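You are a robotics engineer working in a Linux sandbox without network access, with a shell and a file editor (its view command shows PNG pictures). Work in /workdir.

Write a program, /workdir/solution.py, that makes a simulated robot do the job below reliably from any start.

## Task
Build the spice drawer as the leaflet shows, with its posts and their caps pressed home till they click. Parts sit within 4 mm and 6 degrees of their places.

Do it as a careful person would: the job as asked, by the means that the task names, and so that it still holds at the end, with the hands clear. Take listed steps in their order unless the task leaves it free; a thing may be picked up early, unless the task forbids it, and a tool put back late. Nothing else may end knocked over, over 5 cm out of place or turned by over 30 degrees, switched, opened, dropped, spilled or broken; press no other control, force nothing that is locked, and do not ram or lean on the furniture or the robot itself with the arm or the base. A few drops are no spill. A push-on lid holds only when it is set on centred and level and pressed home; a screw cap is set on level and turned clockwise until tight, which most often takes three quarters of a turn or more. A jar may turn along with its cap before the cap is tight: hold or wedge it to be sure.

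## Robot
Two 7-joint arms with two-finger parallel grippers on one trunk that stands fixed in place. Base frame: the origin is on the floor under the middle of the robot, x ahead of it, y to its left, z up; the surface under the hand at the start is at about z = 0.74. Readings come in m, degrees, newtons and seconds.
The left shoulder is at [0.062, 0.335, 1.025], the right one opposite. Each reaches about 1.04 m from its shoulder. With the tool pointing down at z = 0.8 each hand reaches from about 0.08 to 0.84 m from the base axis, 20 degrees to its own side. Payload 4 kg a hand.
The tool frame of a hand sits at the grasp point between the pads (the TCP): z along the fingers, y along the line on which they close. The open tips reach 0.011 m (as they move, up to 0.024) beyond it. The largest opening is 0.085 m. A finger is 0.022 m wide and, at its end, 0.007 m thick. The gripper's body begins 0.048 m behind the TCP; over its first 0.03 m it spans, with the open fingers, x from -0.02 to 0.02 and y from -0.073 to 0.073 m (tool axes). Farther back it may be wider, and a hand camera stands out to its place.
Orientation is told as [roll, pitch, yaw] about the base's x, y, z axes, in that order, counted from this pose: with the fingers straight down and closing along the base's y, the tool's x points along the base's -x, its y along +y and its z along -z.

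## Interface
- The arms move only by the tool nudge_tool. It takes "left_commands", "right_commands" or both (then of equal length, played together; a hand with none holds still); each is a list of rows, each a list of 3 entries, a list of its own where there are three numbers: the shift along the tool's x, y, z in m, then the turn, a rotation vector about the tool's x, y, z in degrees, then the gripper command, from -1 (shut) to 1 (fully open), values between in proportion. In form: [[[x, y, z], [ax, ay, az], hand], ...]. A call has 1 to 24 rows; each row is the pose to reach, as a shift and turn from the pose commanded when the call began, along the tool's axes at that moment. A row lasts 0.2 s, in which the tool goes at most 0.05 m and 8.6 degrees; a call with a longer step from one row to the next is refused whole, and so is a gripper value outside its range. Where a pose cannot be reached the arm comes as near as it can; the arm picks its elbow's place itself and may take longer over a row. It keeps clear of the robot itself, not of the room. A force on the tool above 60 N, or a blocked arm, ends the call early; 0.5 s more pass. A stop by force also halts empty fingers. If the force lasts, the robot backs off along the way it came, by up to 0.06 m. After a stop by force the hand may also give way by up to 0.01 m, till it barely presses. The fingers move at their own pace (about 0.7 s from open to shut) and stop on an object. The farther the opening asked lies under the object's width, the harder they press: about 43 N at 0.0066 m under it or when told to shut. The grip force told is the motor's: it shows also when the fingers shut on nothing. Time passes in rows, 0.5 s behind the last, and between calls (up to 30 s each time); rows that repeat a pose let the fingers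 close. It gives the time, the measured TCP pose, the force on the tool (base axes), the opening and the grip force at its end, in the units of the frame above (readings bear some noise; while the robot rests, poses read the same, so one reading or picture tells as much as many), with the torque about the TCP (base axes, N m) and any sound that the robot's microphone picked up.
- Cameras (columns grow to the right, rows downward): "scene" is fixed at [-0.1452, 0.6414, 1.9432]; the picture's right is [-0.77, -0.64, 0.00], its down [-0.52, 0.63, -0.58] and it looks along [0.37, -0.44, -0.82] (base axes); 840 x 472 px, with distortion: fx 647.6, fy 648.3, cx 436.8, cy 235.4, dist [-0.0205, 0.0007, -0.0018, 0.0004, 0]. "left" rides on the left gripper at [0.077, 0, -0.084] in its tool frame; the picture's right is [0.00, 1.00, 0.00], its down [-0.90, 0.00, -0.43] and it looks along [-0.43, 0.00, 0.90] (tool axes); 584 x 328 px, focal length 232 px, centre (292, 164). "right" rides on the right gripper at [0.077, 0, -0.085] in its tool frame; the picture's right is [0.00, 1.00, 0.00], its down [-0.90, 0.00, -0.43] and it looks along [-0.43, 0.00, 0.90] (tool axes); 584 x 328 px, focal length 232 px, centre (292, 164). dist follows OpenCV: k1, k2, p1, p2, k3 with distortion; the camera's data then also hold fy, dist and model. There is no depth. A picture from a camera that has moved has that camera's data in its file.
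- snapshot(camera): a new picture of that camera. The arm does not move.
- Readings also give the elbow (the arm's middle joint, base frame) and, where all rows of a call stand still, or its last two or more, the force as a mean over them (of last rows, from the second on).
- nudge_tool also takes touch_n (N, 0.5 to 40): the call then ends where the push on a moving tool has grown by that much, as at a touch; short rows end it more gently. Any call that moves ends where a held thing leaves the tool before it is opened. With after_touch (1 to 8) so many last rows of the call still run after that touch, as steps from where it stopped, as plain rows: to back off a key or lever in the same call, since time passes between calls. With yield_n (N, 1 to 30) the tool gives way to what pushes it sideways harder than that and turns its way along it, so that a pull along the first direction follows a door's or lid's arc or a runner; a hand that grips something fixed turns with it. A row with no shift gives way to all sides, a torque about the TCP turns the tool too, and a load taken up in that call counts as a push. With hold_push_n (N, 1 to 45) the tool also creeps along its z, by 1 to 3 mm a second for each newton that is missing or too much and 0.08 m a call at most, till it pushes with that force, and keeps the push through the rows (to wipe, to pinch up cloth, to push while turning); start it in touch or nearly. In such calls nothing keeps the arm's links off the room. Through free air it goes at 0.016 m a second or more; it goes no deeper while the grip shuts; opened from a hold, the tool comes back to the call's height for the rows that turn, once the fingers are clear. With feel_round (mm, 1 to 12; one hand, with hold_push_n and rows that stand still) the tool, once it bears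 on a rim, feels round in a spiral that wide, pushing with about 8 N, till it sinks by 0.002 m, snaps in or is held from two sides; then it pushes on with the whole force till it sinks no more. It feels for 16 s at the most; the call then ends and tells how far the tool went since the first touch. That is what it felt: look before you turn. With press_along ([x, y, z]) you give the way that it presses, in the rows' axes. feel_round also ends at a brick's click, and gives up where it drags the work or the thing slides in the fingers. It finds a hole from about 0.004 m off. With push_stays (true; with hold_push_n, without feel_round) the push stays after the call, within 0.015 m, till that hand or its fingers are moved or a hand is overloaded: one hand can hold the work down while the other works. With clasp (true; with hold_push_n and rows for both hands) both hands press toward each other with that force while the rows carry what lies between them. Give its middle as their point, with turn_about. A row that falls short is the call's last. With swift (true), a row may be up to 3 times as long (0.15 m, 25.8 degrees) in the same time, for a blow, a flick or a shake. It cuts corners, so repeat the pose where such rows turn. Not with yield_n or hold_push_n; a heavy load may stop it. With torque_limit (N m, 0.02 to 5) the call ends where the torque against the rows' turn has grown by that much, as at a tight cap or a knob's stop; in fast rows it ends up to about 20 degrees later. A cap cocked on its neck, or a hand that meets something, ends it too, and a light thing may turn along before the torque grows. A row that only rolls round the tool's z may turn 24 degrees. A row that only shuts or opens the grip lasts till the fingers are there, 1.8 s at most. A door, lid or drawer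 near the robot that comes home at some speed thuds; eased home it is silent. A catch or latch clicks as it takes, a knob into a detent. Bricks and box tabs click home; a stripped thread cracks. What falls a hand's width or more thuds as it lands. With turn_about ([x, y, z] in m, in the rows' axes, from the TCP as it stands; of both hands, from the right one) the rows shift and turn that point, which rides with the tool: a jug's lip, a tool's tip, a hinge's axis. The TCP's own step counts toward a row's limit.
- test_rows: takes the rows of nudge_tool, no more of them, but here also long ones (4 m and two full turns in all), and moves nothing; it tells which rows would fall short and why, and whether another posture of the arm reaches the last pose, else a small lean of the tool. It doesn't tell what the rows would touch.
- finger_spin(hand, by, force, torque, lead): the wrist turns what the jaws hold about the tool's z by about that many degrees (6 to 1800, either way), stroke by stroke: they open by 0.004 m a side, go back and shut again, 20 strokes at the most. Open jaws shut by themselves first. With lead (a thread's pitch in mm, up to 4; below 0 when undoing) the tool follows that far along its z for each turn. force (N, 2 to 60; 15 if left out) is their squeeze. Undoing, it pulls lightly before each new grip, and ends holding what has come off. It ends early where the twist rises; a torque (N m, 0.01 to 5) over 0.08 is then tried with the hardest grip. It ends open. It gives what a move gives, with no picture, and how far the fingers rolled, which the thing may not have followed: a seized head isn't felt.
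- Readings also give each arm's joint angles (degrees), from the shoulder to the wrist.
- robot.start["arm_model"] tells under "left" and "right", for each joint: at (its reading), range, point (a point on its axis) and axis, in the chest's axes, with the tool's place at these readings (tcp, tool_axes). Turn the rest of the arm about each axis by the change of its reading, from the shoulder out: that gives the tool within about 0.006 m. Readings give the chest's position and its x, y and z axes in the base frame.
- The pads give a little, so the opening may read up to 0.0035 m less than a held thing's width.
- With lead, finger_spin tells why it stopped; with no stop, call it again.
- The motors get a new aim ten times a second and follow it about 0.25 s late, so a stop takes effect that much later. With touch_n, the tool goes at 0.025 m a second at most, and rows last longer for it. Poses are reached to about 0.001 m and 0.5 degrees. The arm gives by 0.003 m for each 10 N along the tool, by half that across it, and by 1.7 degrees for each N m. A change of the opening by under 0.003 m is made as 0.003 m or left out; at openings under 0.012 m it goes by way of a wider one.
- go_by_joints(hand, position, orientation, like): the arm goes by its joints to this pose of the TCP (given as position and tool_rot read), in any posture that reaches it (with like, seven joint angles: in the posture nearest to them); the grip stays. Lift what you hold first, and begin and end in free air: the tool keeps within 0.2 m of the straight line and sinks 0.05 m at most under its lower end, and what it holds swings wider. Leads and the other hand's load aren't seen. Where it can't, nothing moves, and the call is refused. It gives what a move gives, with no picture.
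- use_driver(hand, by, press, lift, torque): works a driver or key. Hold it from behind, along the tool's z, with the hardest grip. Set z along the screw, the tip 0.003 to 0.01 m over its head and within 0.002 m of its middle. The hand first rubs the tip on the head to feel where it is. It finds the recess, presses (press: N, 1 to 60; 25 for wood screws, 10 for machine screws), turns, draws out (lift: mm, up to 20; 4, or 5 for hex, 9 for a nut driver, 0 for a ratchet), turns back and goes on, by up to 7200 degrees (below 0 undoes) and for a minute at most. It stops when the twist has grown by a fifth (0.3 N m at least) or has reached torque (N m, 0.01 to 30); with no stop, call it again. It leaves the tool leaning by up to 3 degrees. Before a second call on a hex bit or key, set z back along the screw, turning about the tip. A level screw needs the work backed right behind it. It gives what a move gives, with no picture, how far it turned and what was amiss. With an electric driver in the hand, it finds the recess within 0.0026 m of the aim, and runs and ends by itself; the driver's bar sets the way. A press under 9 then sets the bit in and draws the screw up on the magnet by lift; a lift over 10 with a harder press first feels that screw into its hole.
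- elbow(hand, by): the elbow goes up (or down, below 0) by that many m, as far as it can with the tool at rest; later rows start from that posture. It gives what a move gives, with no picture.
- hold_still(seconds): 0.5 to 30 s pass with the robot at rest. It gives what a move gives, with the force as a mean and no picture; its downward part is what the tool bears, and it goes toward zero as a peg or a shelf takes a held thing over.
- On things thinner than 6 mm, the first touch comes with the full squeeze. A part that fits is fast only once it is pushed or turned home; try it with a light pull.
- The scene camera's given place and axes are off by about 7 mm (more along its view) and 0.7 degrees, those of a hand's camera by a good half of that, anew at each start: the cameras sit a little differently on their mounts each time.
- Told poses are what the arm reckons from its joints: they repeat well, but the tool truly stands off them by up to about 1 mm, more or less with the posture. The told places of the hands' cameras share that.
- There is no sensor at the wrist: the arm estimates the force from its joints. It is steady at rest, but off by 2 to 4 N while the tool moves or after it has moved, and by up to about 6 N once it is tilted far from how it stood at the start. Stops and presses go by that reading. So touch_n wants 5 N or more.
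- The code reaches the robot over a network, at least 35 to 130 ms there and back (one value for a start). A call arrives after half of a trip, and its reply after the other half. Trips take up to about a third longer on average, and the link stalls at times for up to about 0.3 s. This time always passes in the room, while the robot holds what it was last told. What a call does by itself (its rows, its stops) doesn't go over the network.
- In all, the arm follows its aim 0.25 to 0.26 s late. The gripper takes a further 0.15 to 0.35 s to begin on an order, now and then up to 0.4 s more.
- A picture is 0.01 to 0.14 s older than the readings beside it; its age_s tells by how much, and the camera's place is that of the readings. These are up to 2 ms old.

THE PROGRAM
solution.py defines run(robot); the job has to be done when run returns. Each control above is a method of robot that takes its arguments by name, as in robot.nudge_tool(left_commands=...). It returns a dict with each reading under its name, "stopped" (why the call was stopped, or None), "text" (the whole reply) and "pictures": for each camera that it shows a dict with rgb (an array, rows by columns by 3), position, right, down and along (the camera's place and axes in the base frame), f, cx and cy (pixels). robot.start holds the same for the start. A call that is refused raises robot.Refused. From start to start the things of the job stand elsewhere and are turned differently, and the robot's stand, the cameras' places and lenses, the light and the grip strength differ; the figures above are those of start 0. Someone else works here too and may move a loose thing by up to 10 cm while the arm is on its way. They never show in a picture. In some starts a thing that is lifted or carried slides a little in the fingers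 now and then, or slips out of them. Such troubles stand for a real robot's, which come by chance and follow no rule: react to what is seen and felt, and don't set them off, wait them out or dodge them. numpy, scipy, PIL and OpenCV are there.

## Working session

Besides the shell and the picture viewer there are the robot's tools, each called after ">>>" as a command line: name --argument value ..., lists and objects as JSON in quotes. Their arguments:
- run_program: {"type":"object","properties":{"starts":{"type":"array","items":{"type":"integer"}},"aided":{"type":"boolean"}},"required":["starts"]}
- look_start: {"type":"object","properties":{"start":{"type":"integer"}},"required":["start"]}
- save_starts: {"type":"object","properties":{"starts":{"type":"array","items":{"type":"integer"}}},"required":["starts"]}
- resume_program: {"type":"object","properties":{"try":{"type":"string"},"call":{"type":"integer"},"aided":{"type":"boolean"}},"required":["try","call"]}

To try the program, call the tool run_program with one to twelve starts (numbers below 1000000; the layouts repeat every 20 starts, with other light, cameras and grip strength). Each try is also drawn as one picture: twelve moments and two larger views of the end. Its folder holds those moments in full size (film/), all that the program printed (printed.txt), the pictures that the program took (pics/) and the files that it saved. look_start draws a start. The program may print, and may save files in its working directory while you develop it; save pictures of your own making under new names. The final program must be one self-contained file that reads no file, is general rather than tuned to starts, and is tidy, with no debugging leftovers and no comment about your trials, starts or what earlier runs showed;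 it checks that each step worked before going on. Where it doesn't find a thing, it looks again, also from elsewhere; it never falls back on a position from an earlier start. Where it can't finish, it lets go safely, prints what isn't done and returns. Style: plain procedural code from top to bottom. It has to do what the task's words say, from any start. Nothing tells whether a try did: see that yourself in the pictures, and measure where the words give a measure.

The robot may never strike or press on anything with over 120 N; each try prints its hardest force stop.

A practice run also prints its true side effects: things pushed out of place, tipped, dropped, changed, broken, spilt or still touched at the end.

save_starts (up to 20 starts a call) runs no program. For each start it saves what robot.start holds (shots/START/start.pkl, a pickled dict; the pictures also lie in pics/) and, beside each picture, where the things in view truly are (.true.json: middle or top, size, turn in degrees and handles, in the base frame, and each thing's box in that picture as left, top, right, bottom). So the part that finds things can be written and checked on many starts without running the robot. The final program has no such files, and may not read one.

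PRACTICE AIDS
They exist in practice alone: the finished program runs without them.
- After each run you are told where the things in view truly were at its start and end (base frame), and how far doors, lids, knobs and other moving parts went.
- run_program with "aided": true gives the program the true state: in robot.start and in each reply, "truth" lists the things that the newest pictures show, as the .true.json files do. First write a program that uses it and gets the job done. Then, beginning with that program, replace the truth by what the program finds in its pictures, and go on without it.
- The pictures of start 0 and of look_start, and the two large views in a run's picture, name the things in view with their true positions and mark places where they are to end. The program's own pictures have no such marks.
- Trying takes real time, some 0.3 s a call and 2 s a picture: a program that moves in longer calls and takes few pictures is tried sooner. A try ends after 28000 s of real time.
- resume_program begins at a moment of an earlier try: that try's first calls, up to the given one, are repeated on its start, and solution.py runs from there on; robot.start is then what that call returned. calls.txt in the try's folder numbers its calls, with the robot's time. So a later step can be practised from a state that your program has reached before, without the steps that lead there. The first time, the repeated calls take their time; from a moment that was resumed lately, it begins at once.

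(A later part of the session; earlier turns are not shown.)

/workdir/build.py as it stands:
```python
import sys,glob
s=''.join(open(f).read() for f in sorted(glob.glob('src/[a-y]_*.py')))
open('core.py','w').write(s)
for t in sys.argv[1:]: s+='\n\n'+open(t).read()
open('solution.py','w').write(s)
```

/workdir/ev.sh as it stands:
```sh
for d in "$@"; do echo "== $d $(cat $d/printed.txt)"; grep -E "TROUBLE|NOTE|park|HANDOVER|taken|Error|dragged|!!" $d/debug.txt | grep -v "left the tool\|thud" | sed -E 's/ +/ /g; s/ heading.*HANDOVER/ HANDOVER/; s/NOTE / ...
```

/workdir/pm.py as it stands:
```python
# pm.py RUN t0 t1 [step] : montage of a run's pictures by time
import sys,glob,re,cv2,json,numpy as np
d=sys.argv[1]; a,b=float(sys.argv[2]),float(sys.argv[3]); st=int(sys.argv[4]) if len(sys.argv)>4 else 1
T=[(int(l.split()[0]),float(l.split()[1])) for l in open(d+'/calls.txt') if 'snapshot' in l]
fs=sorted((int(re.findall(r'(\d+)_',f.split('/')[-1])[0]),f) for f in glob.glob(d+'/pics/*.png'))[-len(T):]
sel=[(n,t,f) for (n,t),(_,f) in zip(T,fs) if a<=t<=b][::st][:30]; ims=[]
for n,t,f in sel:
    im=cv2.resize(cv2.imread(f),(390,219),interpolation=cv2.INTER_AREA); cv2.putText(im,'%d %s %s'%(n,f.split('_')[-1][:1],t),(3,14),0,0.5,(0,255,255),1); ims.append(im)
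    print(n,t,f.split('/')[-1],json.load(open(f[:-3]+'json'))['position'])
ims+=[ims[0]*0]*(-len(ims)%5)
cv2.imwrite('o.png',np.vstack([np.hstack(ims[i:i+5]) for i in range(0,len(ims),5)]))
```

>>> resume_program --try "036_start320" --call 891 --aided true

```text
start 320: the program ran to its end; ended at 1604 s after 116 calls; force stops 0; side effects: none; picture: runs/038_start320/film.png
truly, at the start (base frame, m): drawer bottom middle [0.485, 0.0, 0.751], turned -90.0 degrees; drawer front middle [0.465, 0.218, 0.777], turned 0.0 degrees; drawer back middle [0.465, 0.278, 0.777], turned -180.0 degrees; drawer side middle [0.545, -0.215, 0.777], turned 0.0 degrees; long rail middle [0.43, 0.392, 0.747], turned 0.0 degrees; short rail middle [0.323, 0.017, 0.747], turned -99.0 degrees; drawer side middle [0.545, -0.26, 0.777], turned 0.0 degrees; long rail middle [0.444, 0.482, 0.747], turned 179.0 degrees; short rail middle [0.315, -0.273, 0.747], turned 82.0 degrees; short divider middle [0.545, -0.305, 0.773], turned 0.0 degrees; short divider middle [0.545, -0.35, 0.773], turned 0.0 degrees; short divider middle [0.545, -0.395, 0.773], turned 0.0 degrees; long divider middle [0.465, 0.33, 0.773], turned 0.0 degrees; corner post middle [0.405, -0.22, 0.796], turned -90.0 degrees; corner post middle [0.405, -0.28, 0.796], turned -90.0 degrees; corner post middle [0.405, -0.34, 0.796], turned -90.0 degrees
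truly, at the end (base frame, m): drawer bottom middle [0.485, 0.0, 0.751], turned -90.0 degrees; drawer front middle [0.392, 0.0, 0.792], turned -90.0 degrees; drawer back middle [0.569, 0.001, 0.792], turned 90.0 degrees; drawer side middle [0.485, 0.136, 0.792], turned 0.0 degrees; long rail middle [0.399, 0.001, 0.832], turned -90.0 degrees; short rail middle [0.486, 0.136, 0.832], turned 180.0 degrees; long rail middle [0.571, 0.0, 0.832], turned 90.0 degrees; short rail middle [0.486, -0.135, 0.832], turned 0.0 degrees; short divider middle [0.485, -0.064, 0.788], turned 0.0 degrees; short divider middle [0.485, 0.0, 0.788], turned 0.0 degrees; short divider middle [0.485, 0.066, 0.788], turned 0.0 degrees; long divider middle [0.485, 0.001, 0.788], turned -90.0 degrees; corner post middle [0.571, 0.136, 0.799], turned -90.0 degrees; corner post middle [0.571, -0.136, 0.799], turned -90.0 degrees; corner post middle [0.399, 0.136, 0.799], turned -90.0 degrees; corner post middle [0.399, -0.136, 0.799], turned -90.0 degrees
DONE 21
```

```bash
cd /workdir; head -12 runs/038_start320/debug.txt | cut -c1-150; head -8 runs/038_start320/replies.txt | cut -c1-200; sh ev.sh runs/038_start320
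```

```text
1443.0 NOTE late click
1443.9   sunk 2.397 [-1.9  0.2 -8.6] [ 0.01 -0.3  -0.25]
1443.9 came False [-1.9  0.2 -8.6] True
1447.4   drawer right 0.789 616 [ 0.36 -0.95  0.  ] [-0.    0.    0.03]
1447.4   drawer left 0.774 517 [-0.19  1.54  0.22] [-0.04 -0.02  0.07]
1447.4   placed cap 0.848 99 [ 0.26 -0.02  0.08] [-0.   -0.   -0.03]
1447.4 sits True
CK 900 1452.1
1452.1 BUILD cap right 0.699 [ 0.29 -0.48] to [ 0.4  -0.14] heading 130.124 tilt 15.0 [-0.   -4.84 27.49] 0.047 
1464.1   confirm cap 0.842 57 32.76 [-0.13 -0.3  -0.  ]
1466.0   confirm cap 0.826 92 49.56 [ 0.03 -0.06 -0.  ]
1471.2   confirm cap 0.869 137 78.16 [-0.04 -0.09 -0.  ]
892 1442.0 hold_ right [0.5711, 0.1344, 0.8681] [-0.6, 0.1, -0.8] [-0.03, -0.34, -0.21] 0.0308 42.1 [ 33  61 -23  40  17  76  42]  heard: snap
893 1443.0 nudge right [0.5699, 0.1344, 0.87] [-2.0, 0.0, -9.1] [0.08, -0.4, -0.19] 0.0308 41.8 [ 33  61 -23  41  17  76  42] 
894 1443.9 nudge right [0.5707, 0.1341, 0.8693] [-1.9, 0.2, -8.6] [0.01, -0.3, -0.25] 0.0308 42.4 [ 33  61 -23  41  17  76  42] 
895 1446.4 nudge right [0.5715, 0.1342, 0.8684] [-1.5, -0.6, -0.9] [0.17, -0.22, -0.23] 0.0467 0.1 [ 33  61 -23  40  16  76  42] 
896 1447.4 nudge right [0.571, 0.1345, 0.9016] [-1.4, 0.0, -0.4] [0.01, -0.15, -0.2] 0.0467 0.1 [ 34  60 -23  36  16  81  42] 
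899 1450.0 go_by left [0.3623, 0.4043, 1.0143] [0.7, -0.2, 0.0] [0.21, 0.16, -0.03] 0.0296 0.0 [-102   23  -97  113   13   61  116] 
900 1452.1 go_by left [0.3304, 0.5, 1.0798] [0.3, -1.5, -0.1] [0.33, -0.03, 0.19] 0.0296 0.1 [-99  27 -98  97  27  87 108] 
901 1453.5 nudge right [0.571, 0.1345, 0.9013] [-1.0, -0.1, 0.3] [0.02, -0.13, -0.16] 0.0467 0.1 [ 34  60 -23  36  16  81  42] 
== runs/038_start320 DONE 21
1443.0 late click
```

```bash
cd /workdir; python3 build.py dbg.py
```

```text
(no output)
```

>>> run_program --starts '[343,344,345,346,347,348,349,350,351,355,358,359]' --aided true

```text
start 343: the program ran to its end; ended at 1529 s after 1007 calls; force stops 0; side effects: none; picture: runs/039_start343/film.png
truly, at the start (base frame, m): drawer bottom middle [0.527, 0.099, 0.751], turned -90.0 degrees; drawer front middle [0.515, 0.318, 0.777], turned 0.0 degrees; drawer back middle [0.515, 0.378, 0.777], turned -180.0 degrees; drawer side middle [0.595, -0.115, 0.777], turned 0.0 degrees; long rail middle [0.456, 0.648, 0.747], turned 46.0 degrees; short rail middle [0.329, 0.194, 0.747], turned -94.0 degrees; drawer side middle [0.595, -0.16, 0.777], turned 0.0 degrees; long rail middle [0.56, 0.491, 0.747], turned -177.0 degrees; short rail middle [0.342, 0.015, 0.747], turned -112.0 degrees; short divider middle [0.595, -0.205, 0.773], turned 0.0 degrees; short divider middle [0.595, -0.25, 0.773], turned 0.0 degrees; short divider middle [0.571, -0.332, 0.769], turned -10.0 degrees; long divider middle [0.515, 0.43, 0.773], turned 0.0 degrees; corner post middle [0.455, -0.12, 0.796], turned -90.0 degrees; corner post middle [0.455, -0.18, 0.796], turned -90.0 degrees; corner post middle [0.455, -0.24, 0.796], turned -90.0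 degrees
truly, at the end (base frame, m): drawer bottom middle [0.527, 0.099, 0.751], turned -90.0 degrees; drawer front middle [0.433, 0.099, 0.792], turned -90.0 degrees; drawer back middle [0.61, 0.1, 0.792], turned 90.0 degrees; drawer side middle [0.526, 0.235, 0.792], turned 0.0 degrees; long rail middle [0.613, 0.098, 0.832], turned 90.0 degrees; short rail middle [0.527, 0.235, 0.832], turned 180.0 degrees; drawer side middle [0.526, -0.037, 0.792], turned 0.0 degrees; long rail middle [0.441, 0.099, 0.832], turned 90.0 degrees; short rail middle [0.527, -0.037, 0.832], turned -180.0 degrees; short divider middle [0.527, 0.099, 0.788], turned 0.0 degrees; short divider middle [0.527, 0.164, 0.788], turned 0.0 degrees; short divider middle [0.527, 0.034, 0.788], turned 0.0 degrees; long divider middle [0.527, 0.098, 0.788], turned 90.0 degrees; corner post middle [0.613, 0.235, 0.799], turned -90.0 degrees; corner post middle [0.441, 0.235, 0.799], turned -90.0 degrees; corner post middle [0.613, -0.037, 0.799], turned -90.0 degrees
DONE 21

start 344: the program ran to its end; ended at 1776 s after 1076 calls; force stops 0; side effects: none; picture: runs/039_start344/film.png
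truly, at the start (base frame, m): drawer bottom middle [0.535, -0.05, 0.751], turned -90.0 degrees; drawer front middle [0.515, 0.168, 0.777], turned 0.0 degrees; drawer back middle [0.515, 0.228, 0.777], turned -180.0 degrees; drawer side middle [0.588, -0.233, 0.773], turned 1.0 degrees; long rail middle [0.478, 0.353, 0.747], turned 16.0 degrees; short rail middle [0.359, 0.041, 0.747], turned -88.0 degrees; drawer side middle [0.587, -0.31, 0.777], turned 0.0 degrees; long rail middle [0.469, 0.462, 0.747], turned -168.0 degrees; short rail middle [0.409, -0.001, 0.747], turned 90.0 degrees; short divider middle [0.595, -0.355, 0.773], turned 0.0 degrees; short divider middle [0.595, -0.4, 0.773], turned 0.0 degrees; short divider middle [0.595, -0.445, 0.773], turned 0.0 degrees; long divider middle [0.515, 0.28, 0.773], turned 0.0 degrees; corner post middle [0.455, -0.27, 0.796], turned -90.0 degrees; corner post middle [0.455, -0.33, 0.796], turned -90.0 degrees; corner post middle [0.455, -0.39, 0.796], turned -90.0 degrees
truly, at the end (base frame, m): drawer bottom middle [0.535, -0.05, 0.751], turned -90.0 degrees; drawer front middle [0.442, -0.049, 0.792], turned -90.0 degrees; drawer side middle [0.535, 0.087, 0.792], turned 0.0 degrees; short rail middle [0.535, 0.086, 0.832], turned 0.0 degrees; drawer side middle [0.536, -0.186, 0.792], turned 0.0 degrees; long rail middle [0.449, -0.05, 0.832], turned 90.0 degrees; short rail middle [0.535, -0.185, 0.832], turned -180.0 degrees; short divider middle [0.535, -0.049, 0.788], turned 0.0 degrees; short divider middle [0.535, 0.016, 0.788], turned 0.0 degrees; long divider middle [0.535, -0.049, 0.788], turned -90.0 degrees; corner post middle [0.621, 0.086, 0.799], turned -90.0 degrees; corner post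 middle [0.449, -0.186, 0.799], turned -90.0 degrees; corner post middle [0.449, 0.086, 0.799], turned -90.0 degrees; post cap middle [0.621, 0.086, 0.848], turned -180.0 degrees; post cap middle [0.621, -0.186, 0.848], turned -180.0 degrees; post cap middle [0.449, -0.186, 0.848], turned 0.0 degrees
DONE 21

start 345: the program ran to its end; ended at 1788 s after 1148 calls; force stops 0; side effects: none; picture: runs/039_start345/film.png
truly, at the start (base frame, m): drawer bottom middle [0.659, 0.016, 0.751], turned 2.0 degrees; drawer front middle [0.615, 0.167, 0.777], turned 0.0 degrees; drawer back middle [0.615, 0.228, 0.777], turned -180.0 degrees; drawer side middle [0.695, -0.265, 0.777], turned 0.0 degrees; long rail middle [0.615, 0.335, 0.747], turned 0.0 degrees; short rail middle [0.451, 0.202, 0.747], turned -94.0 degrees; drawer side middle [0.695, -0.31, 0.777], turned 0.0 degrees; long rail middle [0.655, 0.472, 0.747], turned 1.0 degrees; short rail middle [0.439, -0.182, 0.747], turned -83.0 degrees; short divider middle [0.695, -0.355, 0.773], turned 0.0 degrees; short divider middle [0.695, -0.4, 0.773], turned 0.0 degrees; short divider middle [0.695, -0.445, 0.773], turned 0.0 degrees; long divider middle [0.615, 0.28, 0.773], turned 0.0 degrees; corner post middle [0.555, -0.27, 0.796], turned -90.0 degrees; corner post middle [0.555, -0.33, 0.796], turned -90.0 degrees; corner post middle [0.555, -0.39, 0.796], turned -90.0 degrees
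truly, at the end (base frame, m): drawer bottom middle [0.622, 0.023, 0.751], turned -1.0 degrees; drawer front middle [0.624, 0.116, 0.792], turned 179.0 degrees; drawer back middle [0.62, -0.061, 0.792], turned -1.0 degrees; drawer side middle [0.758, 0.019, 0.792], turned 89.0 degrees; long rail middle [0.624, 0.108, 0.832], turned -1.0 degrees; short rail middle [0.486, 0.025, 0.832], turned -91.0 degrees; drawer side middle [0.486, 0.026, 0.792], turned 89.0 degrees; long rail middle [0.621, -0.063, 0.832], turned -1.0 degrees; short rail middle [0.758, 0.019, 0.832], turned -91.0 degrees; short divider middle [0.622, 0.022, 0.788], turned 89.0 degrees; short divider middle [0.557, 0.024, 0.788], turned 89.0 degrees; short divider middle [0.687, 0.021, 0.788], turned 89.0 degrees; long divider middle [0.623, 0.023, 0.788], turned -2.0 degrees; corner post middle [0.76, 0.105, 0.799], turned -2.0 degrees; corner post middle [0.488, 0.112, 0.799], turned -92.0 degrees; corner post middle [0.756, -0.067, 0.799], turned 178.0 degrees
DONE 21

start 346: the program ran to its end; ended at 1780 s after 1099 calls; force stops 0; side effects: none; picture: runs/039_start346/film.png
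truly, at the start (base frame, m): drawer bottom middle [0.679, 0.061, 0.751], turned 77.0 degrees; drawer front middle [0.615, 0.267, 0.777], turned 0.0 degrees; drawer back middle [0.615, 0.328, 0.777], turned -180.0 degrees; drawer side middle [0.69, -0.141, 0.773], turned 3.0 degrees; long rail middle [0.632, 0.435, 0.747], turned 1.0 degrees; short rail middle [0.45, 0.139, 0.747], turned 83.0 degrees; drawer side middle [0.695, -0.21, 0.777], turned 0.0 degrees; long rail middle [0.538, 0.594, 0.747], turned -54.0 degrees; short rail middle [0.474, -0.053, 0.747], turned -89.0 degrees; short divider middle [0.695, -0.255, 0.773], turned 0.0 degrees; short divider middle [0.695, -0.3, 0.773], turned 0.0 degrees; short divider middle [0.787, -0.368, 0.769], turned 21.0 degrees; long divider middle [0.615, 0.38, 0.773], turned 0.0 degrees; corner post middle [0.555, -0.17, 0.796], turned -90.0 degrees; corner post middle [0.555, -0.23, 0.796], turned -90.0 degrees; corner post middle [0.555, -0.29, 0.796], turned -90.0 degrees
truly, at the end (base frame, m): drawer bottom middle [0.639, 0.06, 0.751], turned 78.0 degrees; drawer front middle [0.548, 0.079, 0.792], turned -102.0 degrees; drawer back middle [0.722, 0.044, 0.792], turned 78.0 degrees; drawer side middle [0.611, -0.073, 0.792], turned -12.0 degrees; long rail middle [0.555, 0.078, 0.832], turned 78.0 degrees; short rail middle [0.667, 0.193, 0.832], turned 168.0 degrees; drawer side middle [0.667, 0.193, 0.792], turned -12.0 degrees; long rail middle [0.723, 0.043, 0.832], turned -102.0 degrees; short rail middle [0.611, -0.073, 0.832], turned 168.0 degrees; short divider middle [0.639, 0.06, 0.788], turned -11.0 degrees; short divider middle [0.626, -0.004, 0.788], turned -11.0 degrees; short divider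 middle [0.653, 0.124, 0.788], turned -12.0 degrees; long divider middle [0.639, 0.06, 0.788], turned 78.0 degrees; corner post middle [0.751, 0.175, 0.799], turned -12.0 degrees; corner post middle [0.696, -0.091, 0.799], turned -102.0 degrees; corner post middle [0.527, -0.056, 0.799], turned -102.0 degrees
DONE 21

start 347: the program ran to its end; ended at 2018 s after 1233 calls; force stops 0; side effects: none; picture: runs/039_start347/film.png
truly, at the start (base frame, m): drawer bottom middle [0.535, -0.1, 0.751], turned -90.0 degrees; drawer front middle [0.515, 0.118, 0.777], turned 0.0 degrees; drawer back middle [0.515, 0.178, 0.777], turned -180.0 degrees; drawer side middle [0.595, -0.315, 0.777], turned 0.0 degrees; long rail middle [0.594, 0.273, 0.747], turned -6.0 degrees; short rail middle [0.342, -0.119, 0.747], turned -99.0 degrees; drawer side middle [0.595, -0.36, 0.777], turned 0.0 degrees; long rail middle [0.58, 0.373, 0.747], turned 10.0 degrees; short rail middle [0.396, -0.169, 0.747], turned -85.0 degrees; short divider middle [0.595, -0.405, 0.773], turned 0.0 degrees; short divider middle [0.595, -0.45, 0.773], turned 0.0 degrees; short divider middle [0.555, -0.541, 0.769], turned 3.0 degrees; long divider middle [0.515, 0.23, 0.773], turned 0.0 degrees; corner post middle [0.455, -0.32, 0.796], turned -90.0 degrees; corner post middle [0.455, -0.38, 0.796], turned -90.0 degrees; corner post middle [0.455, -0.44, 0.796], turned -90.0 degrees
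truly, at the end (base frame, m): drawer bottom middle [0.535, -0.1, 0.751], turned -90.0 degrees; drawer front middle [0.442, -0.099, 0.792], turned -90.0 degrees; drawer back middle [0.619, -0.1, 0.792], turned 90.0 degrees; drawer side middle [0.536, 0.037, 0.792], turned 0.0 degrees; long rail middle [0.45, -0.1, 0.832], turned -90.0 degrees; short rail middle [0.536, 0.036, 0.832], turned -180.0 degrees; drawer side middle [0.535, -0.235, 0.792], turned 0.0 degrees; long rail middle [0.621, -0.1, 0.832], turned -90.0 degrees; short rail middle [0.535, -0.236, 0.832], turned -180.0 degrees; short divider middle [0.535, -0.099, 0.788], turned 0.0 degrees; short divider middle [0.536, -0.035, 0.788], turned 0.0 degrees; short divider middle [0.535, -0.164, 0.788], turned 0.0 degrees; long divider middle [0.535, -0.1, 0.788], turned 90.0 degrees; corner post middle [0.621, -0.236, 0.799], turned -90.0 degrees; corner post middle [0.449, 0.036, 0.799], turned 0.0 degrees; corner post middle [0.621, 0.036, 0.799], turned -90.0 degrees
DONE 21

start 348: the program ran to its end; ended at 1486 s after 967 calls; force stops 0; side effects: none; picture: runs/039_start348/film.png
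truly, at the start (base frame, m): drawer bottom middle [0.537, -0.002, 0.751], turned -90.0 degrees; drawer front middle [0.628, 0.502, 0.773], turned 167.0 degrees; drawer back middle [0.515, 0.278, 0.777], turned -180.0 degrees; drawer side middle [0.595, -0.215, 0.777], turned 0.0 degrees; long rail middle [0.53, 0.38, 0.747], turned -3.0 degrees; short rail middle [0.355, 0.222, 0.747], turned -87.0 degrees; drawer side middle [0.595, -0.26, 0.777], turned 0.0 degrees; long rail middle [0.56, 0.426, 0.747], turned 1.0 degrees; short rail middle [0.349, 0.035, 0.747], turned -114.0 degrees; short divider middle [0.595, -0.305, 0.773], turned 0.0 degrees; short divider middle [0.595, -0.35, 0.773], turned 0.0 degrees; short divider middle [0.595, -0.395, 0.773], turned 0.0 degrees; long divider middle [0.515, 0.33, 0.773], turned 0.0 degrees; corner post middle [0.455, -0.22, 0.796], turned -90.0 degrees; corner post middle [0.455, -0.28, 0.796], turned -90.0 degrees; corner post middle [0.455, -0.34, 0.796], turned -90.0 degrees
truly, at the end (base frame, m): drawer bottom middle [0.537, -0.002, 0.751], turned -90.0 degrees; drawer front middle [0.444, -0.002, 0.792], turned -90.0 degrees; drawer back middle [0.621, -0.002, 0.792], turned 90.0 degrees; drawer side middle [0.537, -0.138, 0.792], turned 0.0 degrees; long rail middle [0.451, -0.002, 0.832], turned -90.0 degrees; short rail middle [0.537, -0.137, 0.832], turned 0.0 degrees; drawer side middle [0.537, 0.134, 0.792], turned 0.0 degrees; long rail middle [0.623, -0.002, 0.832], turned 90.0 degrees; short rail middle [0.537, 0.134, 0.832], turned -180.0 degrees; short divider middle [0.537, -0.001, 0.788], turned 0.0 degrees; short divider middle [0.537, 0.063, 0.788], turned 0.0 degrees; short divider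 middle [0.537, -0.067, 0.788], turned 0.0 degrees; long divider middle [0.536, -0.001, 0.788], turned -90.0 degrees; corner post middle [0.623, 0.134, 0.799], turned -90.0 degrees; corner post middle [0.451, -0.138, 0.799], turned -90.0 degrees; corner post middle [0.623, -0.138, 0.799], turned -90.0 degrees
DONE 21

start 349: the program ran to its end; ended at 1889 s after 1159 calls; force stops 0; side effects: none; picture: runs/039_start349/film.png
truly, at the start (base frame, m): drawer bottom middle [0.635, 0.0, 0.751], turned -90.0 degrees; drawer front middle [0.615, 0.218, 0.777], turned 0.0 degrees; drawer back middle [0.615, 0.278, 0.777], turned -180.0 degrees; drawer side middle [0.699, -0.186, 0.773], turned -2.0 degrees; long rail middle [0.628, 0.426, 0.747], turned -8.0 degrees; short rail middle [0.502, 0.091, 0.747], turned -90.0 degrees; drawer side middle [0.695, -0.26, 0.777], turned 0.0 degrees; long rail middle [0.575, 0.553, 0.747], turned -13.0 degrees; short rail middle [0.475, -0.118, 0.747], turned -65.0 degrees; short divider middle [0.695, -0.305, 0.773], turned 0.0 degrees; short divider middle [0.695, -0.35, 0.773], turned 0.0 degrees; short divider middle [0.695, -0.395, 0.773], turned 0.0 degrees; long divider middle [0.615, 0.33, 0.773], turned 0.0 degrees; corner post middle [0.555, -0.22, 0.796], turned -90.0 degrees; corner post middle [0.555, -0.28, 0.796], turned -90.0 degrees; corner post middle [0.555, -0.34, 0.796], turned -90.0 degrees
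truly, at the end (base frame, m): drawer bottom middle [0.635, 0.0, 0.751], turned -90.0 degrees; drawer front middle [0.542, 0.0, 0.792], turned -90.0 degrees; drawer back middle [0.719, 0.0, 0.792], turned 90.0 degrees; drawer side middle [0.635, 0.137, 0.792], turned 0.0 degrees; long rail middle [0.549, 0.0, 0.832], turned -90.0 degrees; short rail middle [0.635, -0.135, 0.832], turned 180.0 degrees; drawer side middle [0.635, -0.136, 0.792], turned 0.0 degrees; long rail middle [0.721, 0.001, 0.832], turned -90.0 degrees; short rail middle [0.636, 0.136, 0.832], turned 0.0 degrees; short divider middle [0.636, -0.065, 0.788], turned 0.0 degrees; short divider middle [0.636, 0.0, 0.788], turned 0.0 degrees; short divider middle [0.635, 0.065, 0.788], turned 0.0 degrees; long divider middle [0.635, 0.0, 0.788], turned 90.0 degrees; corner post middle [0.721, 0.136, 0.799], turned -90.0 degrees; corner post middle [0.549, -0.136, 0.799], turned -90.0 degrees; corner post middle [0.549, 0.136, 0.799], turned -90.0 degrees
DONE 21

start 350: the program ran to its end; ended at 1480 s after 990 calls; force stops 0; side effects: none; picture: runs/039_start350/film.png
truly, at the start (base frame, m): drawer bottom middle [0.535, 0.0, 0.751], turned -90.0 degrees; drawer front middle [0.515, 0.218, 0.777], turned 0.0 degrees; drawer back middle [0.515, 0.278, 0.777], turned -180.0 degrees; drawer side middle [0.595, -0.215, 0.777], turned 0.0 degrees; long rail middle [0.5, 0.375, 0.747], turned -2.0 degrees; short rail middle [0.335, 0.134, 0.747], turned 87.0 degrees; drawer side middle [0.595, -0.26, 0.777], turned 0.0 degrees; long rail middle [0.509, 0.529, 0.747], turned -136.0 degrees; short rail middle [0.352, -0.107, 0.747], turned 92.0 degrees; short divider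 middle [0.6, -0.305, 0.773], turned -1.0 degrees; short divider middle [0.595, -0.35, 0.773], turned 0.0 degrees; short divider middle [0.595, -0.395, 0.773], turned 0.0 degrees; long divider middle [0.515, 0.33, 0.773], turned 0.0 degrees; corner post middle [0.455, -0.22, 0.796], turned -90.0 degrees; corner post middle [0.455, -0.28, 0.796], turned -90.0 degrees; corner post middle [0.455, -0.34, 0.796], turned -90.0 degrees
truly, at the end (base frame, m): drawer bottom middle [0.535, 0.0, 0.751], turned -90.0 degrees; drawer front middle [0.442, 0.001, 0.792], turned -90.0 degrees; drawer back middle [0.619, 0.0, 0.792], turned 90.0 degrees; drawer side middle [0.535, 0.137, 0.792], turned 0.0 degrees; long rail middle [0.449, 0.001, 0.832], turned -90.0 degrees; short rail middle [0.536, -0.135, 0.832], turned 0.0 degrees; drawer side middle [0.536, -0.135, 0.792], turned 0.0 degrees; long rail middle [0.621, 0.0, 0.832], turned -90.0 degrees; short rail middle [0.535, 0.136, 0.832], turned -180.0 degrees; short divider middle [0.535, -0.064, 0.788], turned 0.0 degrees; short divider middle [0.534, 0.066, 0.788], turned 0.0 degrees; short divider middle [0.534, 0.001, 0.788], turned 0.0 degrees; long divider middle [0.535, 0.001, 0.788], turned -90.0 degrees; corner post middle [0.621, 0.136, 0.799], turned -90.0 degrees; corner post middle [0.449, 0.136, 0.799], turned -90.0 degrees; corner post middle [0.621, -0.136, 0.799], turned -90.0 degrees
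DONE 21

start 351: the program ran to its end; ended at 1638 s after 1058 calls; force stops 0; side effects: none; picture: runs/039_start351/film.png
truly, at the start (base frame, m): drawer bottom middle [0.688, -0.031, 0.751], turned -82.0 degrees; drawer front middle [0.615, 0.167, 0.777], turned 0.0 degrees; drawer back middle [0.615, 0.228, 0.777], turned -180.0 degrees; drawer side middle [0.695, -0.265, 0.777], turned 0.0 degrees; long rail middle [0.654, 0.361, 0.747], turned -4.0 degrees; short rail middle [0.473, 0.043, 0.747], turned -122.0 degrees; drawer side middle [0.695, -0.236, 0.773], turned 0.0 degrees; long rail middle [0.657, 0.461, 0.747], turned 167.0 degrees; short rail middle [0.481, -0.16, 0.747], turned -82.0 degrees; short divider middle [0.695, -0.355, 0.773], turned 0.0 degrees; short divider middle [0.695, -0.4, 0.773], turned 0.0 degrees; short divider middle [0.695, -0.445, 0.773], turned 0.0 degrees; long divider middle [0.615, 0.28, 0.773], turned 0.0 degrees; corner post middle [0.555, -0.27, 0.796], turned -90.0 degrees; corner post middle [0.555, -0.33, 0.796], turned -90.0 degrees; corner post middle [0.555, -0.39, 0.796], turned -90.0 degrees
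truly, at the end (base frame, m): drawer bottom middle [0.688, -0.031, 0.751], turned -82.0 degrees; drawer front middle [0.595, -0.045, 0.792], turned -82.0 degrees; drawer back middle [0.771, -0.019, 0.792], turned 98.0 degrees; drawer side middle [0.708, -0.166, 0.792], turned 8.0 degrees; long rail middle [0.773, -0.019, 0.832], turned -82.0 degrees; short rail middle [0.708, -0.165, 0.832], turned -172.0 degrees; drawer side middle [0.669, 0.103, 0.792], turned 8.0 degrees; long rail middle [0.603, -0.043, 0.832], turned 98.0 degrees; short rail middle [0.668, 0.104, 0.832], turned -172.0 degrees; short divider middle [0.678, 0.033, 0.788], turned 9.0 degrees; short divider middle [0.696, -0.096, 0.788], turned 9.0 degrees; short divider middle [0.687, -0.031, 0.788], turned 9.0 degrees; long divider middle [0.687, -0.031, 0.788], turned -82.0 degrees; corner post middle [0.754, 0.116, 0.799], turned -82.0 degrees; corner post middle [0.793, -0.153, 0.799], turned -172.0 degrees; corner post middle [0.584, 0.091, 0.799], turned -82.0 degrees
DONE 21

start 355: the program ran to its end; ended at 1497 s after 984 calls; force stops 0; side effects: none; picture: runs/039_start355/film.png
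truly, at the start (base frame, m): drawer bottom middle [0.585, 0.05, 0.751], turned -90.0 degrees; drawer front middle [0.565, 0.267, 0.777], turned 0.0 degrees; drawer back middle [0.565, 0.328, 0.777], turned -180.0 degrees; drawer side middle [0.631, -0.136, 0.773], turned 8.0 degrees; long rail middle [0.498, 0.48, 0.747], turned -23.0 degrees; short rail middle [0.393, 0.268, 0.747], turned 100.0 degrees; drawer side middle [0.645, -0.21, 0.777], turned 0.0 degrees; long rail middle [0.553, 0.61, 0.747], turned 2.0 degrees; short rail middle [0.403, 0.092, 0.747], turned 71.0 degrees; short divider middle [0.645, -0.255, 0.773], turned 0.0 degrees; short divider middle [0.645, -0.3, 0.773], turned 0.0 degrees; short divider middle [0.557, -0.39, 0.769], turned 3.0 degrees; long divider middle [0.565, 0.38, 0.773], turned 0.0 degrees; corner post middle [0.505, -0.17, 0.796], turned -90.0 degrees; corner post middle [0.505, -0.23, 0.796], turned -90.0 degrees; corner post middle [0.505, -0.29, 0.796], turned -90.0 degrees
truly, at the end (base frame, m): drawer bottom middle [0.585, 0.05, 0.751], turned -90.0 degrees; drawer front middle [0.492, 0.05, 0.792], turned -90.0 degrees; drawer back middle [0.669, 0.051, 0.792], turned 90.0 degrees; drawer side middle [0.585, -0.086, 0.792], turned 0.0 degrees; long rail middle [0.671, 0.05, 0.832], turned -90.0 degrees; short rail middle [0.585, -0.086, 0.832], turned -180.0 degrees; drawer side middle [0.585, 0.187, 0.792], turned 0.0 degrees; long rail middle [0.499, 0.051, 0.832], turned -90.0 degrees; short rail middle [0.585, 0.186, 0.832], turned 0.0 degrees; short divider middle [0.586, 0.051, 0.788], turned 0.0 degrees; short divider middle [0.586, -0.014, 0.788], turned 0.0 degrees; short divider middle [0.586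, 0.116, 0.788], turned 0.0 degrees; long divider middle [0.585, 0.05, 0.788], turned 90.0 degrees; corner post middle [0.671, 0.186, 0.799], turned -90.0 degrees; corner post middle [0.499, -0.086, 0.799], turned -90.0 degrees; corner post middle [0.499, 0.186, 0.799], turned -90.0 degrees
DONE 21

start 358: the program ran to its end; ended at 1811 s after 1147 calls; force stops 0; side effects: none; picture: runs/039_start358/film.png
truly, at the start (base frame, m): drawer bottom middle [0.685, 0.0, 0.751], turned -90.0 degrees; drawer front middle [0.665, 0.218, 0.777], turned 0.0 degrees; drawer back middle [0.665, 0.278, 0.777], turned -180.0 degrees; drawer side middle [0.745, -0.215, 0.777], turned 0.0 degrees; long rail middle [0.599, 0.382, 0.747], turned -176.0 degrees; short rail middle [0.818, 0.066, 0.747], turned 86.0 degrees; drawer side middle [0.745, -0.26, 0.777], turned 0.0 degrees; long rail middle [0.663, 0.542, 0.747], turned 129.0 degrees; short rail middle [0.48, -0.212, 0.747], turned 85.0 degrees; short divider middle [0.745, -0.305, 0.773], turned 0.0 degrees; short divider middle [0.745, -0.35, 0.773], turned 0.0 degrees; short divider middle [0.744, -0.394, 0.773], turned 0.0 degrees; long divider middle [0.665, 0.33, 0.773], turned 0.0 degrees; corner post middle [0.605, -0.22, 0.796], turned -90.0 degrees; corner post middle [0.605, -0.28, 0.796], turned -90.0 degrees; corner post middle [0.605, -0.34, 0.796], turned -90.0 degrees
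truly, at the end (base frame, m): drawer bottom middle [0.669, -0.001, 0.751], turned -90.0 degrees; drawer front middle [0.575, 0.0, 0.792], turned -89.0 degrees; drawer back middle [0.753, 0.001, 0.792], turned 91.0 degrees; drawer side middle [0.67, -0.136, 0.792], turned 0.0 degrees; long rail middle [0.583, -0.002, 0.832], turned -89.0 degrees; short rail middle [0.668, 0.135, 0.832], turned -179.0 degrees; drawer side middle [0.668, 0.136, 0.792], turned 0.0 degrees; long rail middle [0.755, 0.0, 0.832], turned 90.0 degrees; short rail middle [0.67, -0.136, 0.832], turned 0.0 degrees; short divider middle [0.669, 0.0, 0.788], turned 0.0 degrees; short divider middle [0.67, -0.064, 0.788], turned 0.0 degrees; short divider middle [0.669, 0.065, 0.788], turned 1.0 degrees; long divider middle [0.669, 0.0, 0.788], turned 91.0 degrees; corner post middle [0.756, -0.136, 0.799], turned 0.0 degrees; corner post middle [0.754, 0.136, 0.799], turned 2.0 degrees; corner post middle [0.582, 0.135, 0.799], turned -90.0 degrees
DONE 21

start 359: the program ran to its end; ended at 1580 s after 1036 calls; force stops 0; side effects: none; picture: runs/039_start359/film.png
truly, at the start (base frame, m): drawer bottom middle [0.505, 0.039, 0.751], turned -179.0 degrees; drawer front middle [0.465, 0.217, 0.777], turned 0.0 degrees; drawer back middle [0.465, 0.278, 0.777], turned -180.0 degrees; drawer side middle [0.545, -0.215, 0.777], turned 0.0 degrees; long rail middle [0.483, 0.393, 0.747], turned -12.0 degrees; short rail middle [0.305, 0.084, 0.747], turned -88.0 degrees; drawer side middle [0.545, -0.26, 0.777], turned 0.0 degrees; long rail middle [0.569, 0.513, 0.747], turned 12.0 degrees; short rail middle [0.313, -0.094, 0.747], turned -90.0 degrees; short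 divider middle [0.545, -0.305, 0.773], turned 0.0 degrees; short divider middle [0.545, -0.35, 0.773], turned 0.0 degrees; short divider middle [0.603, -0.425, 0.769], turned 21.0 degrees; long divider middle [0.465, 0.33, 0.773], turned 0.0 degrees; corner post middle [0.405, -0.22, 0.796], turned -90.0 degrees; corner post middle [0.405, -0.28, 0.796], turned -90.0 degrees; corner post middle [0.405, -0.34, 0.796], turned -90.0 degrees
truly, at the end (base frame, m): drawer bottom middle [0.504, 0.036, 0.751], turned -180.0 degrees; drawer front middle [0.504, 0.129, 0.792], turned -180.0 degrees; drawer back middle [0.504, -0.048, 0.792], turned 0.0 degrees; drawer side middle [0.368, 0.035, 0.792], turned 90.0 degrees; long rail middle [0.503, 0.122, 0.832], turned 0.0 degrees; short rail middle [0.639, 0.035, 0.832], turned -90.0 degrees; drawer side middle [0.639, 0.035, 0.792], turned 90.0 degrees; long rail middle [0.504, -0.05, 0.832], turned 0.0 degrees; short rail middle [0.367, 0.035, 0.832], turned -90.0 degrees; short divider middle [0.439, 0.035, 0.788], turned 90.0 degrees; short divider middle [0.504, 0.035, 0.788], turned 90.0 degrees; short divider middle [0.569, 0.035, 0.788], turned 90.0 degrees; long divider middle [0.504, 0.036, 0.788], turned 0.0 degrees; corner post middle [0.639, 0.122, 0.799], turned -91.0 degrees; corner post middle [0.367, 0.121, 0.799], turned -90.0 degrees; corner post middle [0.368, -0.051, 0.799], turned -90.0 degrees
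DONE 21
```

```bash
cd /workdir; sh ev.sh runs/039_*
```

```text
== runs/039_start343 DONE 21
1143.5 gone 0.66 0.038
1143.5 TROUBLE Trouble( the short rail is not where it was [0.33 0.19 0.75]
1176.2 found short rail [0.37 0.24 0.75] [ 0. -0.11 0.99] 86.339
== runs/039_start344 DONE 21
 162.0 park short rail left 5.583 [ 0.41 -0. ] [0.7 0.35] 135.0
 790.7 TROUBLE Trouble( the side has slipped out [ 0.59 -0.31 0.9 ]
 831.1 found side [ 0.59 -0.31 0.78] [0. 0. 1.] 0.343
1308.5 gone 0.621 0.046
1308.5 TROUBLE Trouble( the short rail is not where it was [0.7 0.35 0.75]
1354.6 found short rail [0.72 0.28 0.75] [0. 0.07 1. ] 134.136
== runs/039_start345 DONE 21
 853.3 TROUBLE Trouble( the side has slipped out [ 0.69 -0.27 0.85]
 906.6 found side [ 0.7 -0.27 0.78] [ 0. -0.01 1. ] 0.398
== runs/039_start346 DONE 21
 749.8 TROUBLE Trouble( the side has slipped out [ 0.69 -0.21 0.85]
 802.5 found side [ 0.69 -0.21 0.78] [-0. 0. 1.] 0.369
== runs/039_start347 DONE 21
 171.6 park short rail right 1.177 [ 0.4 -0.17] [0.34 0.1 ] 90.0
 452.6 TROUBLE Trouble( the post has slipped out [0.45 0.03 0.92]
 483.1 found post [0.46 0.09 0.75] [ 0.01 -1. -0. ] 84.687
 483.1 park front left 1.662 [0.52 0.12] [0.46 0.42] -135.0
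 561.0 TROUBLE Trouble( no post can be brought to its place [ 0.54 -0.1 0.76]
 600.2 BUILD post left 8.171 [0.5 0.08] to [0.45 0.04] HANDOVER
 665.6 taken 24.0 [-3.5 -0.3 1.7] [-1.1 0. -0.4]
1140.8 TROUBLE Trouble( the short divider has slipped out [ 0.6 -0.41 0.86]
1175.8 found short divider [ 0.6 -0.4 0.77] [ 0. -0. 1.] 0.235
1385.5 TROUBLE Trouble( the long rail has slipped out [0.58 0.37 0.81]
1422.9 found long rail [0.58 0.37 0.75] [ 0. -0.01 1. ] 10.021
1446.3 gone 0.731 0.0
1446.3 TROUBLE Trouble( the long rail is not where it was [0.58 0.37 0.75]
1484.0 found long rail [0.61 0.46 0.75] [0. 0.02 1. ] 8.621
== runs/039_start348 DONE 21
== runs/039_start349 DONE 21
 157.8 park short rail left 1.408 [0.5 0.09] [0.43 0.16] 90.0
 494.4 TROUBLE Trouble( the post has slipped out [ 0.55 -0.34 0.86]
 530.7 found post [ 0.56 -0.34 0.8 ] [-0. -0.01 1. ] 89.224
1244.7 gone 0.718 0.0
1244.7 TROUBLE Trouble( the long rail is not where it was [0.57 0.55 0.75]
1278.7 found long rail [0.53 0.47 0.75] [-0. 0.05 1. ] 165.324
== runs/039_start350 DONE 21
== runs/039_start351 DONE 21
1232.3 gone 0.603 0.06
1232.3 TROUBLE Trouble( the short rail is not where it was [ 0.48 -0.16 0.75]
1269.3 found short rail [ 0.49 -0.21 0.75] [-0. -0.04 1. ] 97.603
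== runs/039_start355 DONE 21
== runs/039_start358 DONE 21
 150.7 park short rail left 7.063 [0.82 0.07] [0.48 0.12] 90.0
 432.8 TROUBLE Trouble( the drawer is not where it was [ 0.68 -0. 0.76]
== runs/039_start359 DONE 21
 161.8 park short rail left 0.999 [0.31 0.08] [0.34 0.48] 45.0
```

```bash
cd /workdir; awk '$1+0>340 && $1+0<500' runs/039_start358/debug.txt | cut -c1-150 | head -50; awk '$2+0>418 && $2+0<436' runs/039_start358/replies.txt | cut -c1-200; grep -c "" /dev/null; for r in runs/0[23]*_start*[13579]8; do echo $r; awk '$1+0<700' $r/debug.txt 2>/dev/null | grep "BUILD post\|TROUBLE" | cut -c1-130; done
```

```text
 348.8   drawer right 0.78 2562 [0.39 0.33 0.  ] [-0.  -0.  -0.4]
 348.8   confirm cap 0.926 377 231.36 [0.14 0.33 0.  ]
 348.8 BUILD post left 1.442 [ 0.61 -0.28] to [0.77 0.13] heading -89.846 tilt 35.0 [ 3.33 -0.   81.91] 0.04 
 375.6   confirm post 0.696 230 89.4 [-0.13 -0.48 -0.  ]
 377.8   confirm post 0.583 384 104.12 [-0.09 -0.39 -0.  ]
 382.0   confirm post 0.664 536 187.48 [-0.01 -0.04 -0.  ]
 389.0   gripped 24.0 [-0.17 -0.03  0.63] [-0.11  0.1  -0.12] [-1.3  0.8  1.4]
 399.5   watch 1.937 [ 0.7 -0.1  0.9]
 408.4   drawer left 0.892 222 [ 0.46 -1.79  0.  ] [-0.    0.   -0.09]
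 408.4   drawer right 0.896 249 [0.04 2.37 0.54] [ 0.03 -0.04  0.06]
 408.4   hold 0.785 93 [-0.5   0.04  0.43] [-0.01  0.01 -0.03]
 408.4   hold 0.767 236 [ 0.17  0.4  -0.14] [ 0.06 -0.19 -0.01]
 413.8   drawer left 0.913 23 [ 0.1   0.91 -0.  ] [-0.    0.    0.11]
 413.8   drawer right 0.917 242 [-0.1   1.46  0.55] [ 0.03 -0.04 -0.04]
 413.8   hold 0.868 159 [ 0.18 -0.04 -0.86] [ 0.04  0.2  -0.02]
 413.8   hold 0.838 303 [ 0.23 -0.61  0.28] [ 0.04 -0.13  0.01]
 415.1   line
 416.5   sunk 0.081 [-2.6  1.1 -2. ] [ 0.05 -0.26 -0.23]
 417.3   press [ 0.   0.3 -2.5] [-2.3  1.  -2.2] False
 418.1   press [ 0.2  0.4 -4.2] [-2.   0.8 -1.7] False
 418.8   press [ 0.   0.3 -4.4] [-2.7  1.1  2.5] False
 419.6   press [-2.1  0.1 -4.8] [-9.   3.8  4.5] False
 420.4   press [-1.6 -0.2 -4.9] [-11.4   4.1   9.2] False
 421.2   press [-1.  -0.4 -5. ] [-13.    4.9  12.2] False
 422.0   press [ 0.1 -0.2 -5.3] [-12.9   4.2  14.9] False
 422.8   press [ 1.3 -0.5 -5.7] [-12.6   4.3  16.2] False
 423.6   press [ 1.3 -0.5 -5.8] [-11.9   4.   18.2] False
 424.3   press [ 1.2 -0.5 -5.9] [-11.7   3.9  20. ] False
 425.1   press [ 1.4 -0.4 -6.1] [-10.3   3.3  21.7] False
 425.9   press [ 1.2 -0.5 -6.2] [-10.3   3.8  24.1] False
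 426.7   press [ 1.4 -0.3 -6.4] [-9.7  3.1 25.7] False
 427.5   press [ 1.2 -0.4 -6.6] [-8.6  3.3 27.8] False
 428.3   press [ 2.  -1.8 -7.1] [-8.   1.2 30.1] True
 432.8   drawer left 0.144 403 [ 1.01 -1.34  0.  ] [-0.    0.   -0.21]
 432.8 TROUBLE Trouble( the drawer is not where it was [ 0.68 -0.    0.76]
 478.4   drawer right 0.143 3289 [0.16 0.28 0.  ] [ 0.   -0.    0.15]
 478.4   drawer right 0.428 3756 [-31.25  13.26   0.  ] [ 0.   -0.   -7.24]
 478.4   confirm cap 0.633 270 76.5 [0.13 0.07 0.  ]
 492.1   drawer right 0.517 607 [ 1.21 -0.37  0.  ] [0.   0.   0.36]
222 418.1 nudge left [0.7636, 0.1334, 0.8414] [-2.0, 0.8, -1.7] [0.09, -0.1, -0.12] 0.024 42.4 [ 12  50 -13  80  55  24 -63] 
223 418.8 nudge left [0.7634, 0.1333, 0.8412] [-2.7, 1.1, 2.5] [0.07, -0.23, -0.06] 0.024 43.1 [ 12  50 -13  80  55  24 -63] 
224 419.6 nudge left [0.7613, 0.1331, 0.8408] [-9.0, 3.8, 4.5] [0.0, -0.23, -0.76] 0.0248 42.7 [ 12  50 -13  81  56  23 -62] 
225 420.4 nudge left [0.7618, 0.1328, 0.8407] [-11.4, 4.1, 9.2] [0.08, -0.04, -0.87] 0.0248 42.9 [ 11  50 -14  80  55  24 -61] 
226 421.2 nudge left [0.7624, 0.1326, 0.8406] [-13.0, 4.9, 12.2] [0.06, 0.2, -1.02] 0.0248 43.2 [ 11  50 -14  80  55  24 -61] 
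227 422.0 nudge left [0.7635, 0.1328, 0.8403] [-12.9, 4.2, 14.9] [0.01, 0.26, -1.03] 0.0248 42.6 [ 11  50 -14  80  55  24 -61] 
228 422.8 nudge left [0.7647, 0.1325, 0.8399] [-12.6, 4.3, 16.2] [-0.03, 0.19, -1.02] 0.0248 43.0 [ 11  50 -14  80  55  23 -61] 
229 423.6 nudge left [0.7647, 0.1325, 0.8398] [-11.9, 4.0, 18.2] [-0.04, 0.15, -1.1] 0.0248 42.9 [ 11  50 -13  80  55  23 -62] 
230 424.3 nudge left [0.7646, 0.1325, 0.8397] [-11.7, 3.9, 20.0] [0.04, 0.11, -1.08] 0.0248 42.6 [ 12  50 -13  81  56  22 -62] 
231 425.1 nudge left [0.7648, 0.1326, 0.8395] [-10.3, 3.3, 21.7] [0.0, 0.01, -1.05] 0.0248 42.5 [ 12  50 -12  81  56  21 -63] 
232 425.9 nudge left [0.7646, 0.1325, 0.8394] [-10.3, 3.8, 24.1] [0.0, -0.05, -1.04] 0.0248 43.2 [ 12  50 -12  81  57  21 -63] 
233 426.7 nudge left [0.7648, 0.1327, 0.8392] [-9.7, 3.1, 25.7] [-0.06, -0.05, -1.04] 0.0248 42.7 [ 12  50 -11  82  57  20 -64] 
234 427.5 nudge left [0.7646, 0.1326, 0.839] [-8.6, 3.3, 27.8] [-0.06, -0.12, -1.09] 0.0248 42.5 [ 12  50 -12  82  60  20 -66] 
235 428.3 nudge left [0.7654, 0.1312, 0.8385] [-8.0, 1.2, 30.1] [0.22, -0.17, -0.77] 0.0252 42.9 [ 13  50 -11  82  60  20 -67]  heard: snap
236 429.2 nudge left [0.7637, 0.1314, 0.8386] [-7.4, 1.9, -0.2] [-0.05, -0.26, -0.66] 0.0248 42.4 [ 13  50 -10  83  60  19 -67] 
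237 430.8 nudge left [0.7638, 0.1317, 0.8384] [-3.7, 0.6, -1.4] [0.02, -0.47, -0.37] 0.0404 0.0 [ 13  50 -11  83  60  19 -67] 
238 432.8 nudge left [0.7654, 0.1314, 0.9629] [-2.7, 0.5, -0.7] [0.07, -0.21, -0.2] 0.0404 0.1 [  6  42 -24  75  47  36 -50] 
240 433.7 nudge right [0.7049, -0.1047, 0.9099] [-0.2, 0.2, -1.4] [-0.15, 0.3, -0.14] 0.0852 0.1 [ -2  50 -24  65  -4  52 -11] 
0
runs/028_start118
 218.4 BUILD post right 0.323 [ 0.6  -0.28] to [ 0.77 -0.14] heading -89.645 tilt 15.0 [ 1.75 -0.   81.96] 0.04 
 346.5 BUILD post left 0.553 [ 0.6  -0.22] to [0.77 0.13] heading -0.171 tilt 25.001 [-2.8   0.   82.33] 0.04 
 431.4 BUILD post right 0.078 [ 0.6  -0.34] to [0.59 0.14] heading 89.853 tilt 15.001 [-1.75  0.   81.96] 0.04 
 507.2 BUILD post right 0.067 [ 0.6 -0.4] to [ 0.59 -0.14] heading 0.152 tilt 5.001 [-0.    0.55 80.8 ] 0.04 
 606.4 TROUBLE Trouble( the front has slipped out [0.61 0.11 0.9 ]
runs/031_start118
runs/032_start118
runs/036_start318
 237.6 BUILD post right 0.319 [ 0.6  -0.28] to [ 0.77 -0.14] heading 88.229 tilt 14.999 [-1.75  0.   81.96] 0.04 
 367.6 BUILD post left 0.526 [ 0.6  -0.22] to [0.77 0.13] heading -0.678 tilt 25.0 [ 0.    2.8  82.33] 0.04 
 436.9 TROUBLE Trouble( the drawer is not where it was [ 0.68 -0.    0.76]
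 539.9 BUILD post right 0.064 [ 0.6  -0.34] to [ 0.58 -0.14] heading 90.444 tilt 5.0 [-0.55  0.   80.8 ] 0.04 
 612.2 BUILD post right 0.075 [ 0.6 -0.4] to [0.58 0.13] heading 90.955 tilt 15.0 [-1.75  0.   81.96] 0.04 
runs/039_start358
 221.3 BUILD post right 0.323 [ 0.61 -0.22] to [ 0.77 -0.14] heading -89.378 tilt 15.0 [ 1.75 -0.   81.96] 0.04 
 348.8 BUILD post left 1.442 [ 0.61 -0.28] to [0.77 0.13] heading -89.846 tilt 35.0 [ 3.33 -0.   81.91] 0.04 
 432.8 TROUBLE Trouble( the drawer is not where it was [ 0.68 -0.    0.76]
 561.2 BUILD post right 0.074 [ 0.61 -0.34] to [0.58 0.13] heading 90.46 tilt 15.0 [-1.75  0.   81.96] 0.04 
 636.3 BUILD post right 0.063 [ 0.61 -0.4 ] to [ 0.58 -0.14] heading 0.52 tilt 5.0 [-0.    0.55 80.8 ] 0.04 
```

```bash
cd /workdir; python3 pm.py runs/039_start358 405 445 >/dev/null; python3 - <<'EOF'
import cv2,glob,re,numpy as np
d='runs/039_start358'
T=[(int(l.split()[0]),float(l.split()[1])) for l in open(d+'/calls.txt') if 'snapshot' in l]
fs=sorted((int(re.findall(r'(\d+)_',f.split('/')[-1])[0]),f) for f in glob.glob(d+'/pics/*.png'))[-len(T):]
sel=[(t,f) for (n,t),(_,f) in zip(T,fs) if 415<=t<=440]; print(sel)
ims=[cv2.resize(cv2.imread(f),None,fx=1.5,fy=1.5) for t,f in sel[-4:]]
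cv2.imwrite('o.png',np.vstack([np.hstack(ims[:2]),np.hstack(ims[2:])]))
EOF
```

```text
[(432.9, 'runs/039_start358/pics/277_left.png')]Traceback (most recent call last):
  File "<stdin>", line 7, in <module>
    return _nx.concatenate(arrs, 1, dtype=dtype, casting=casting)
           ~~~~~~~~~~~~~~~^^^^^^^^^^^^^^^^^^^^^^^^^^^^^^^^^^^^^^^
ValueError: need at least one array to concatenate
```

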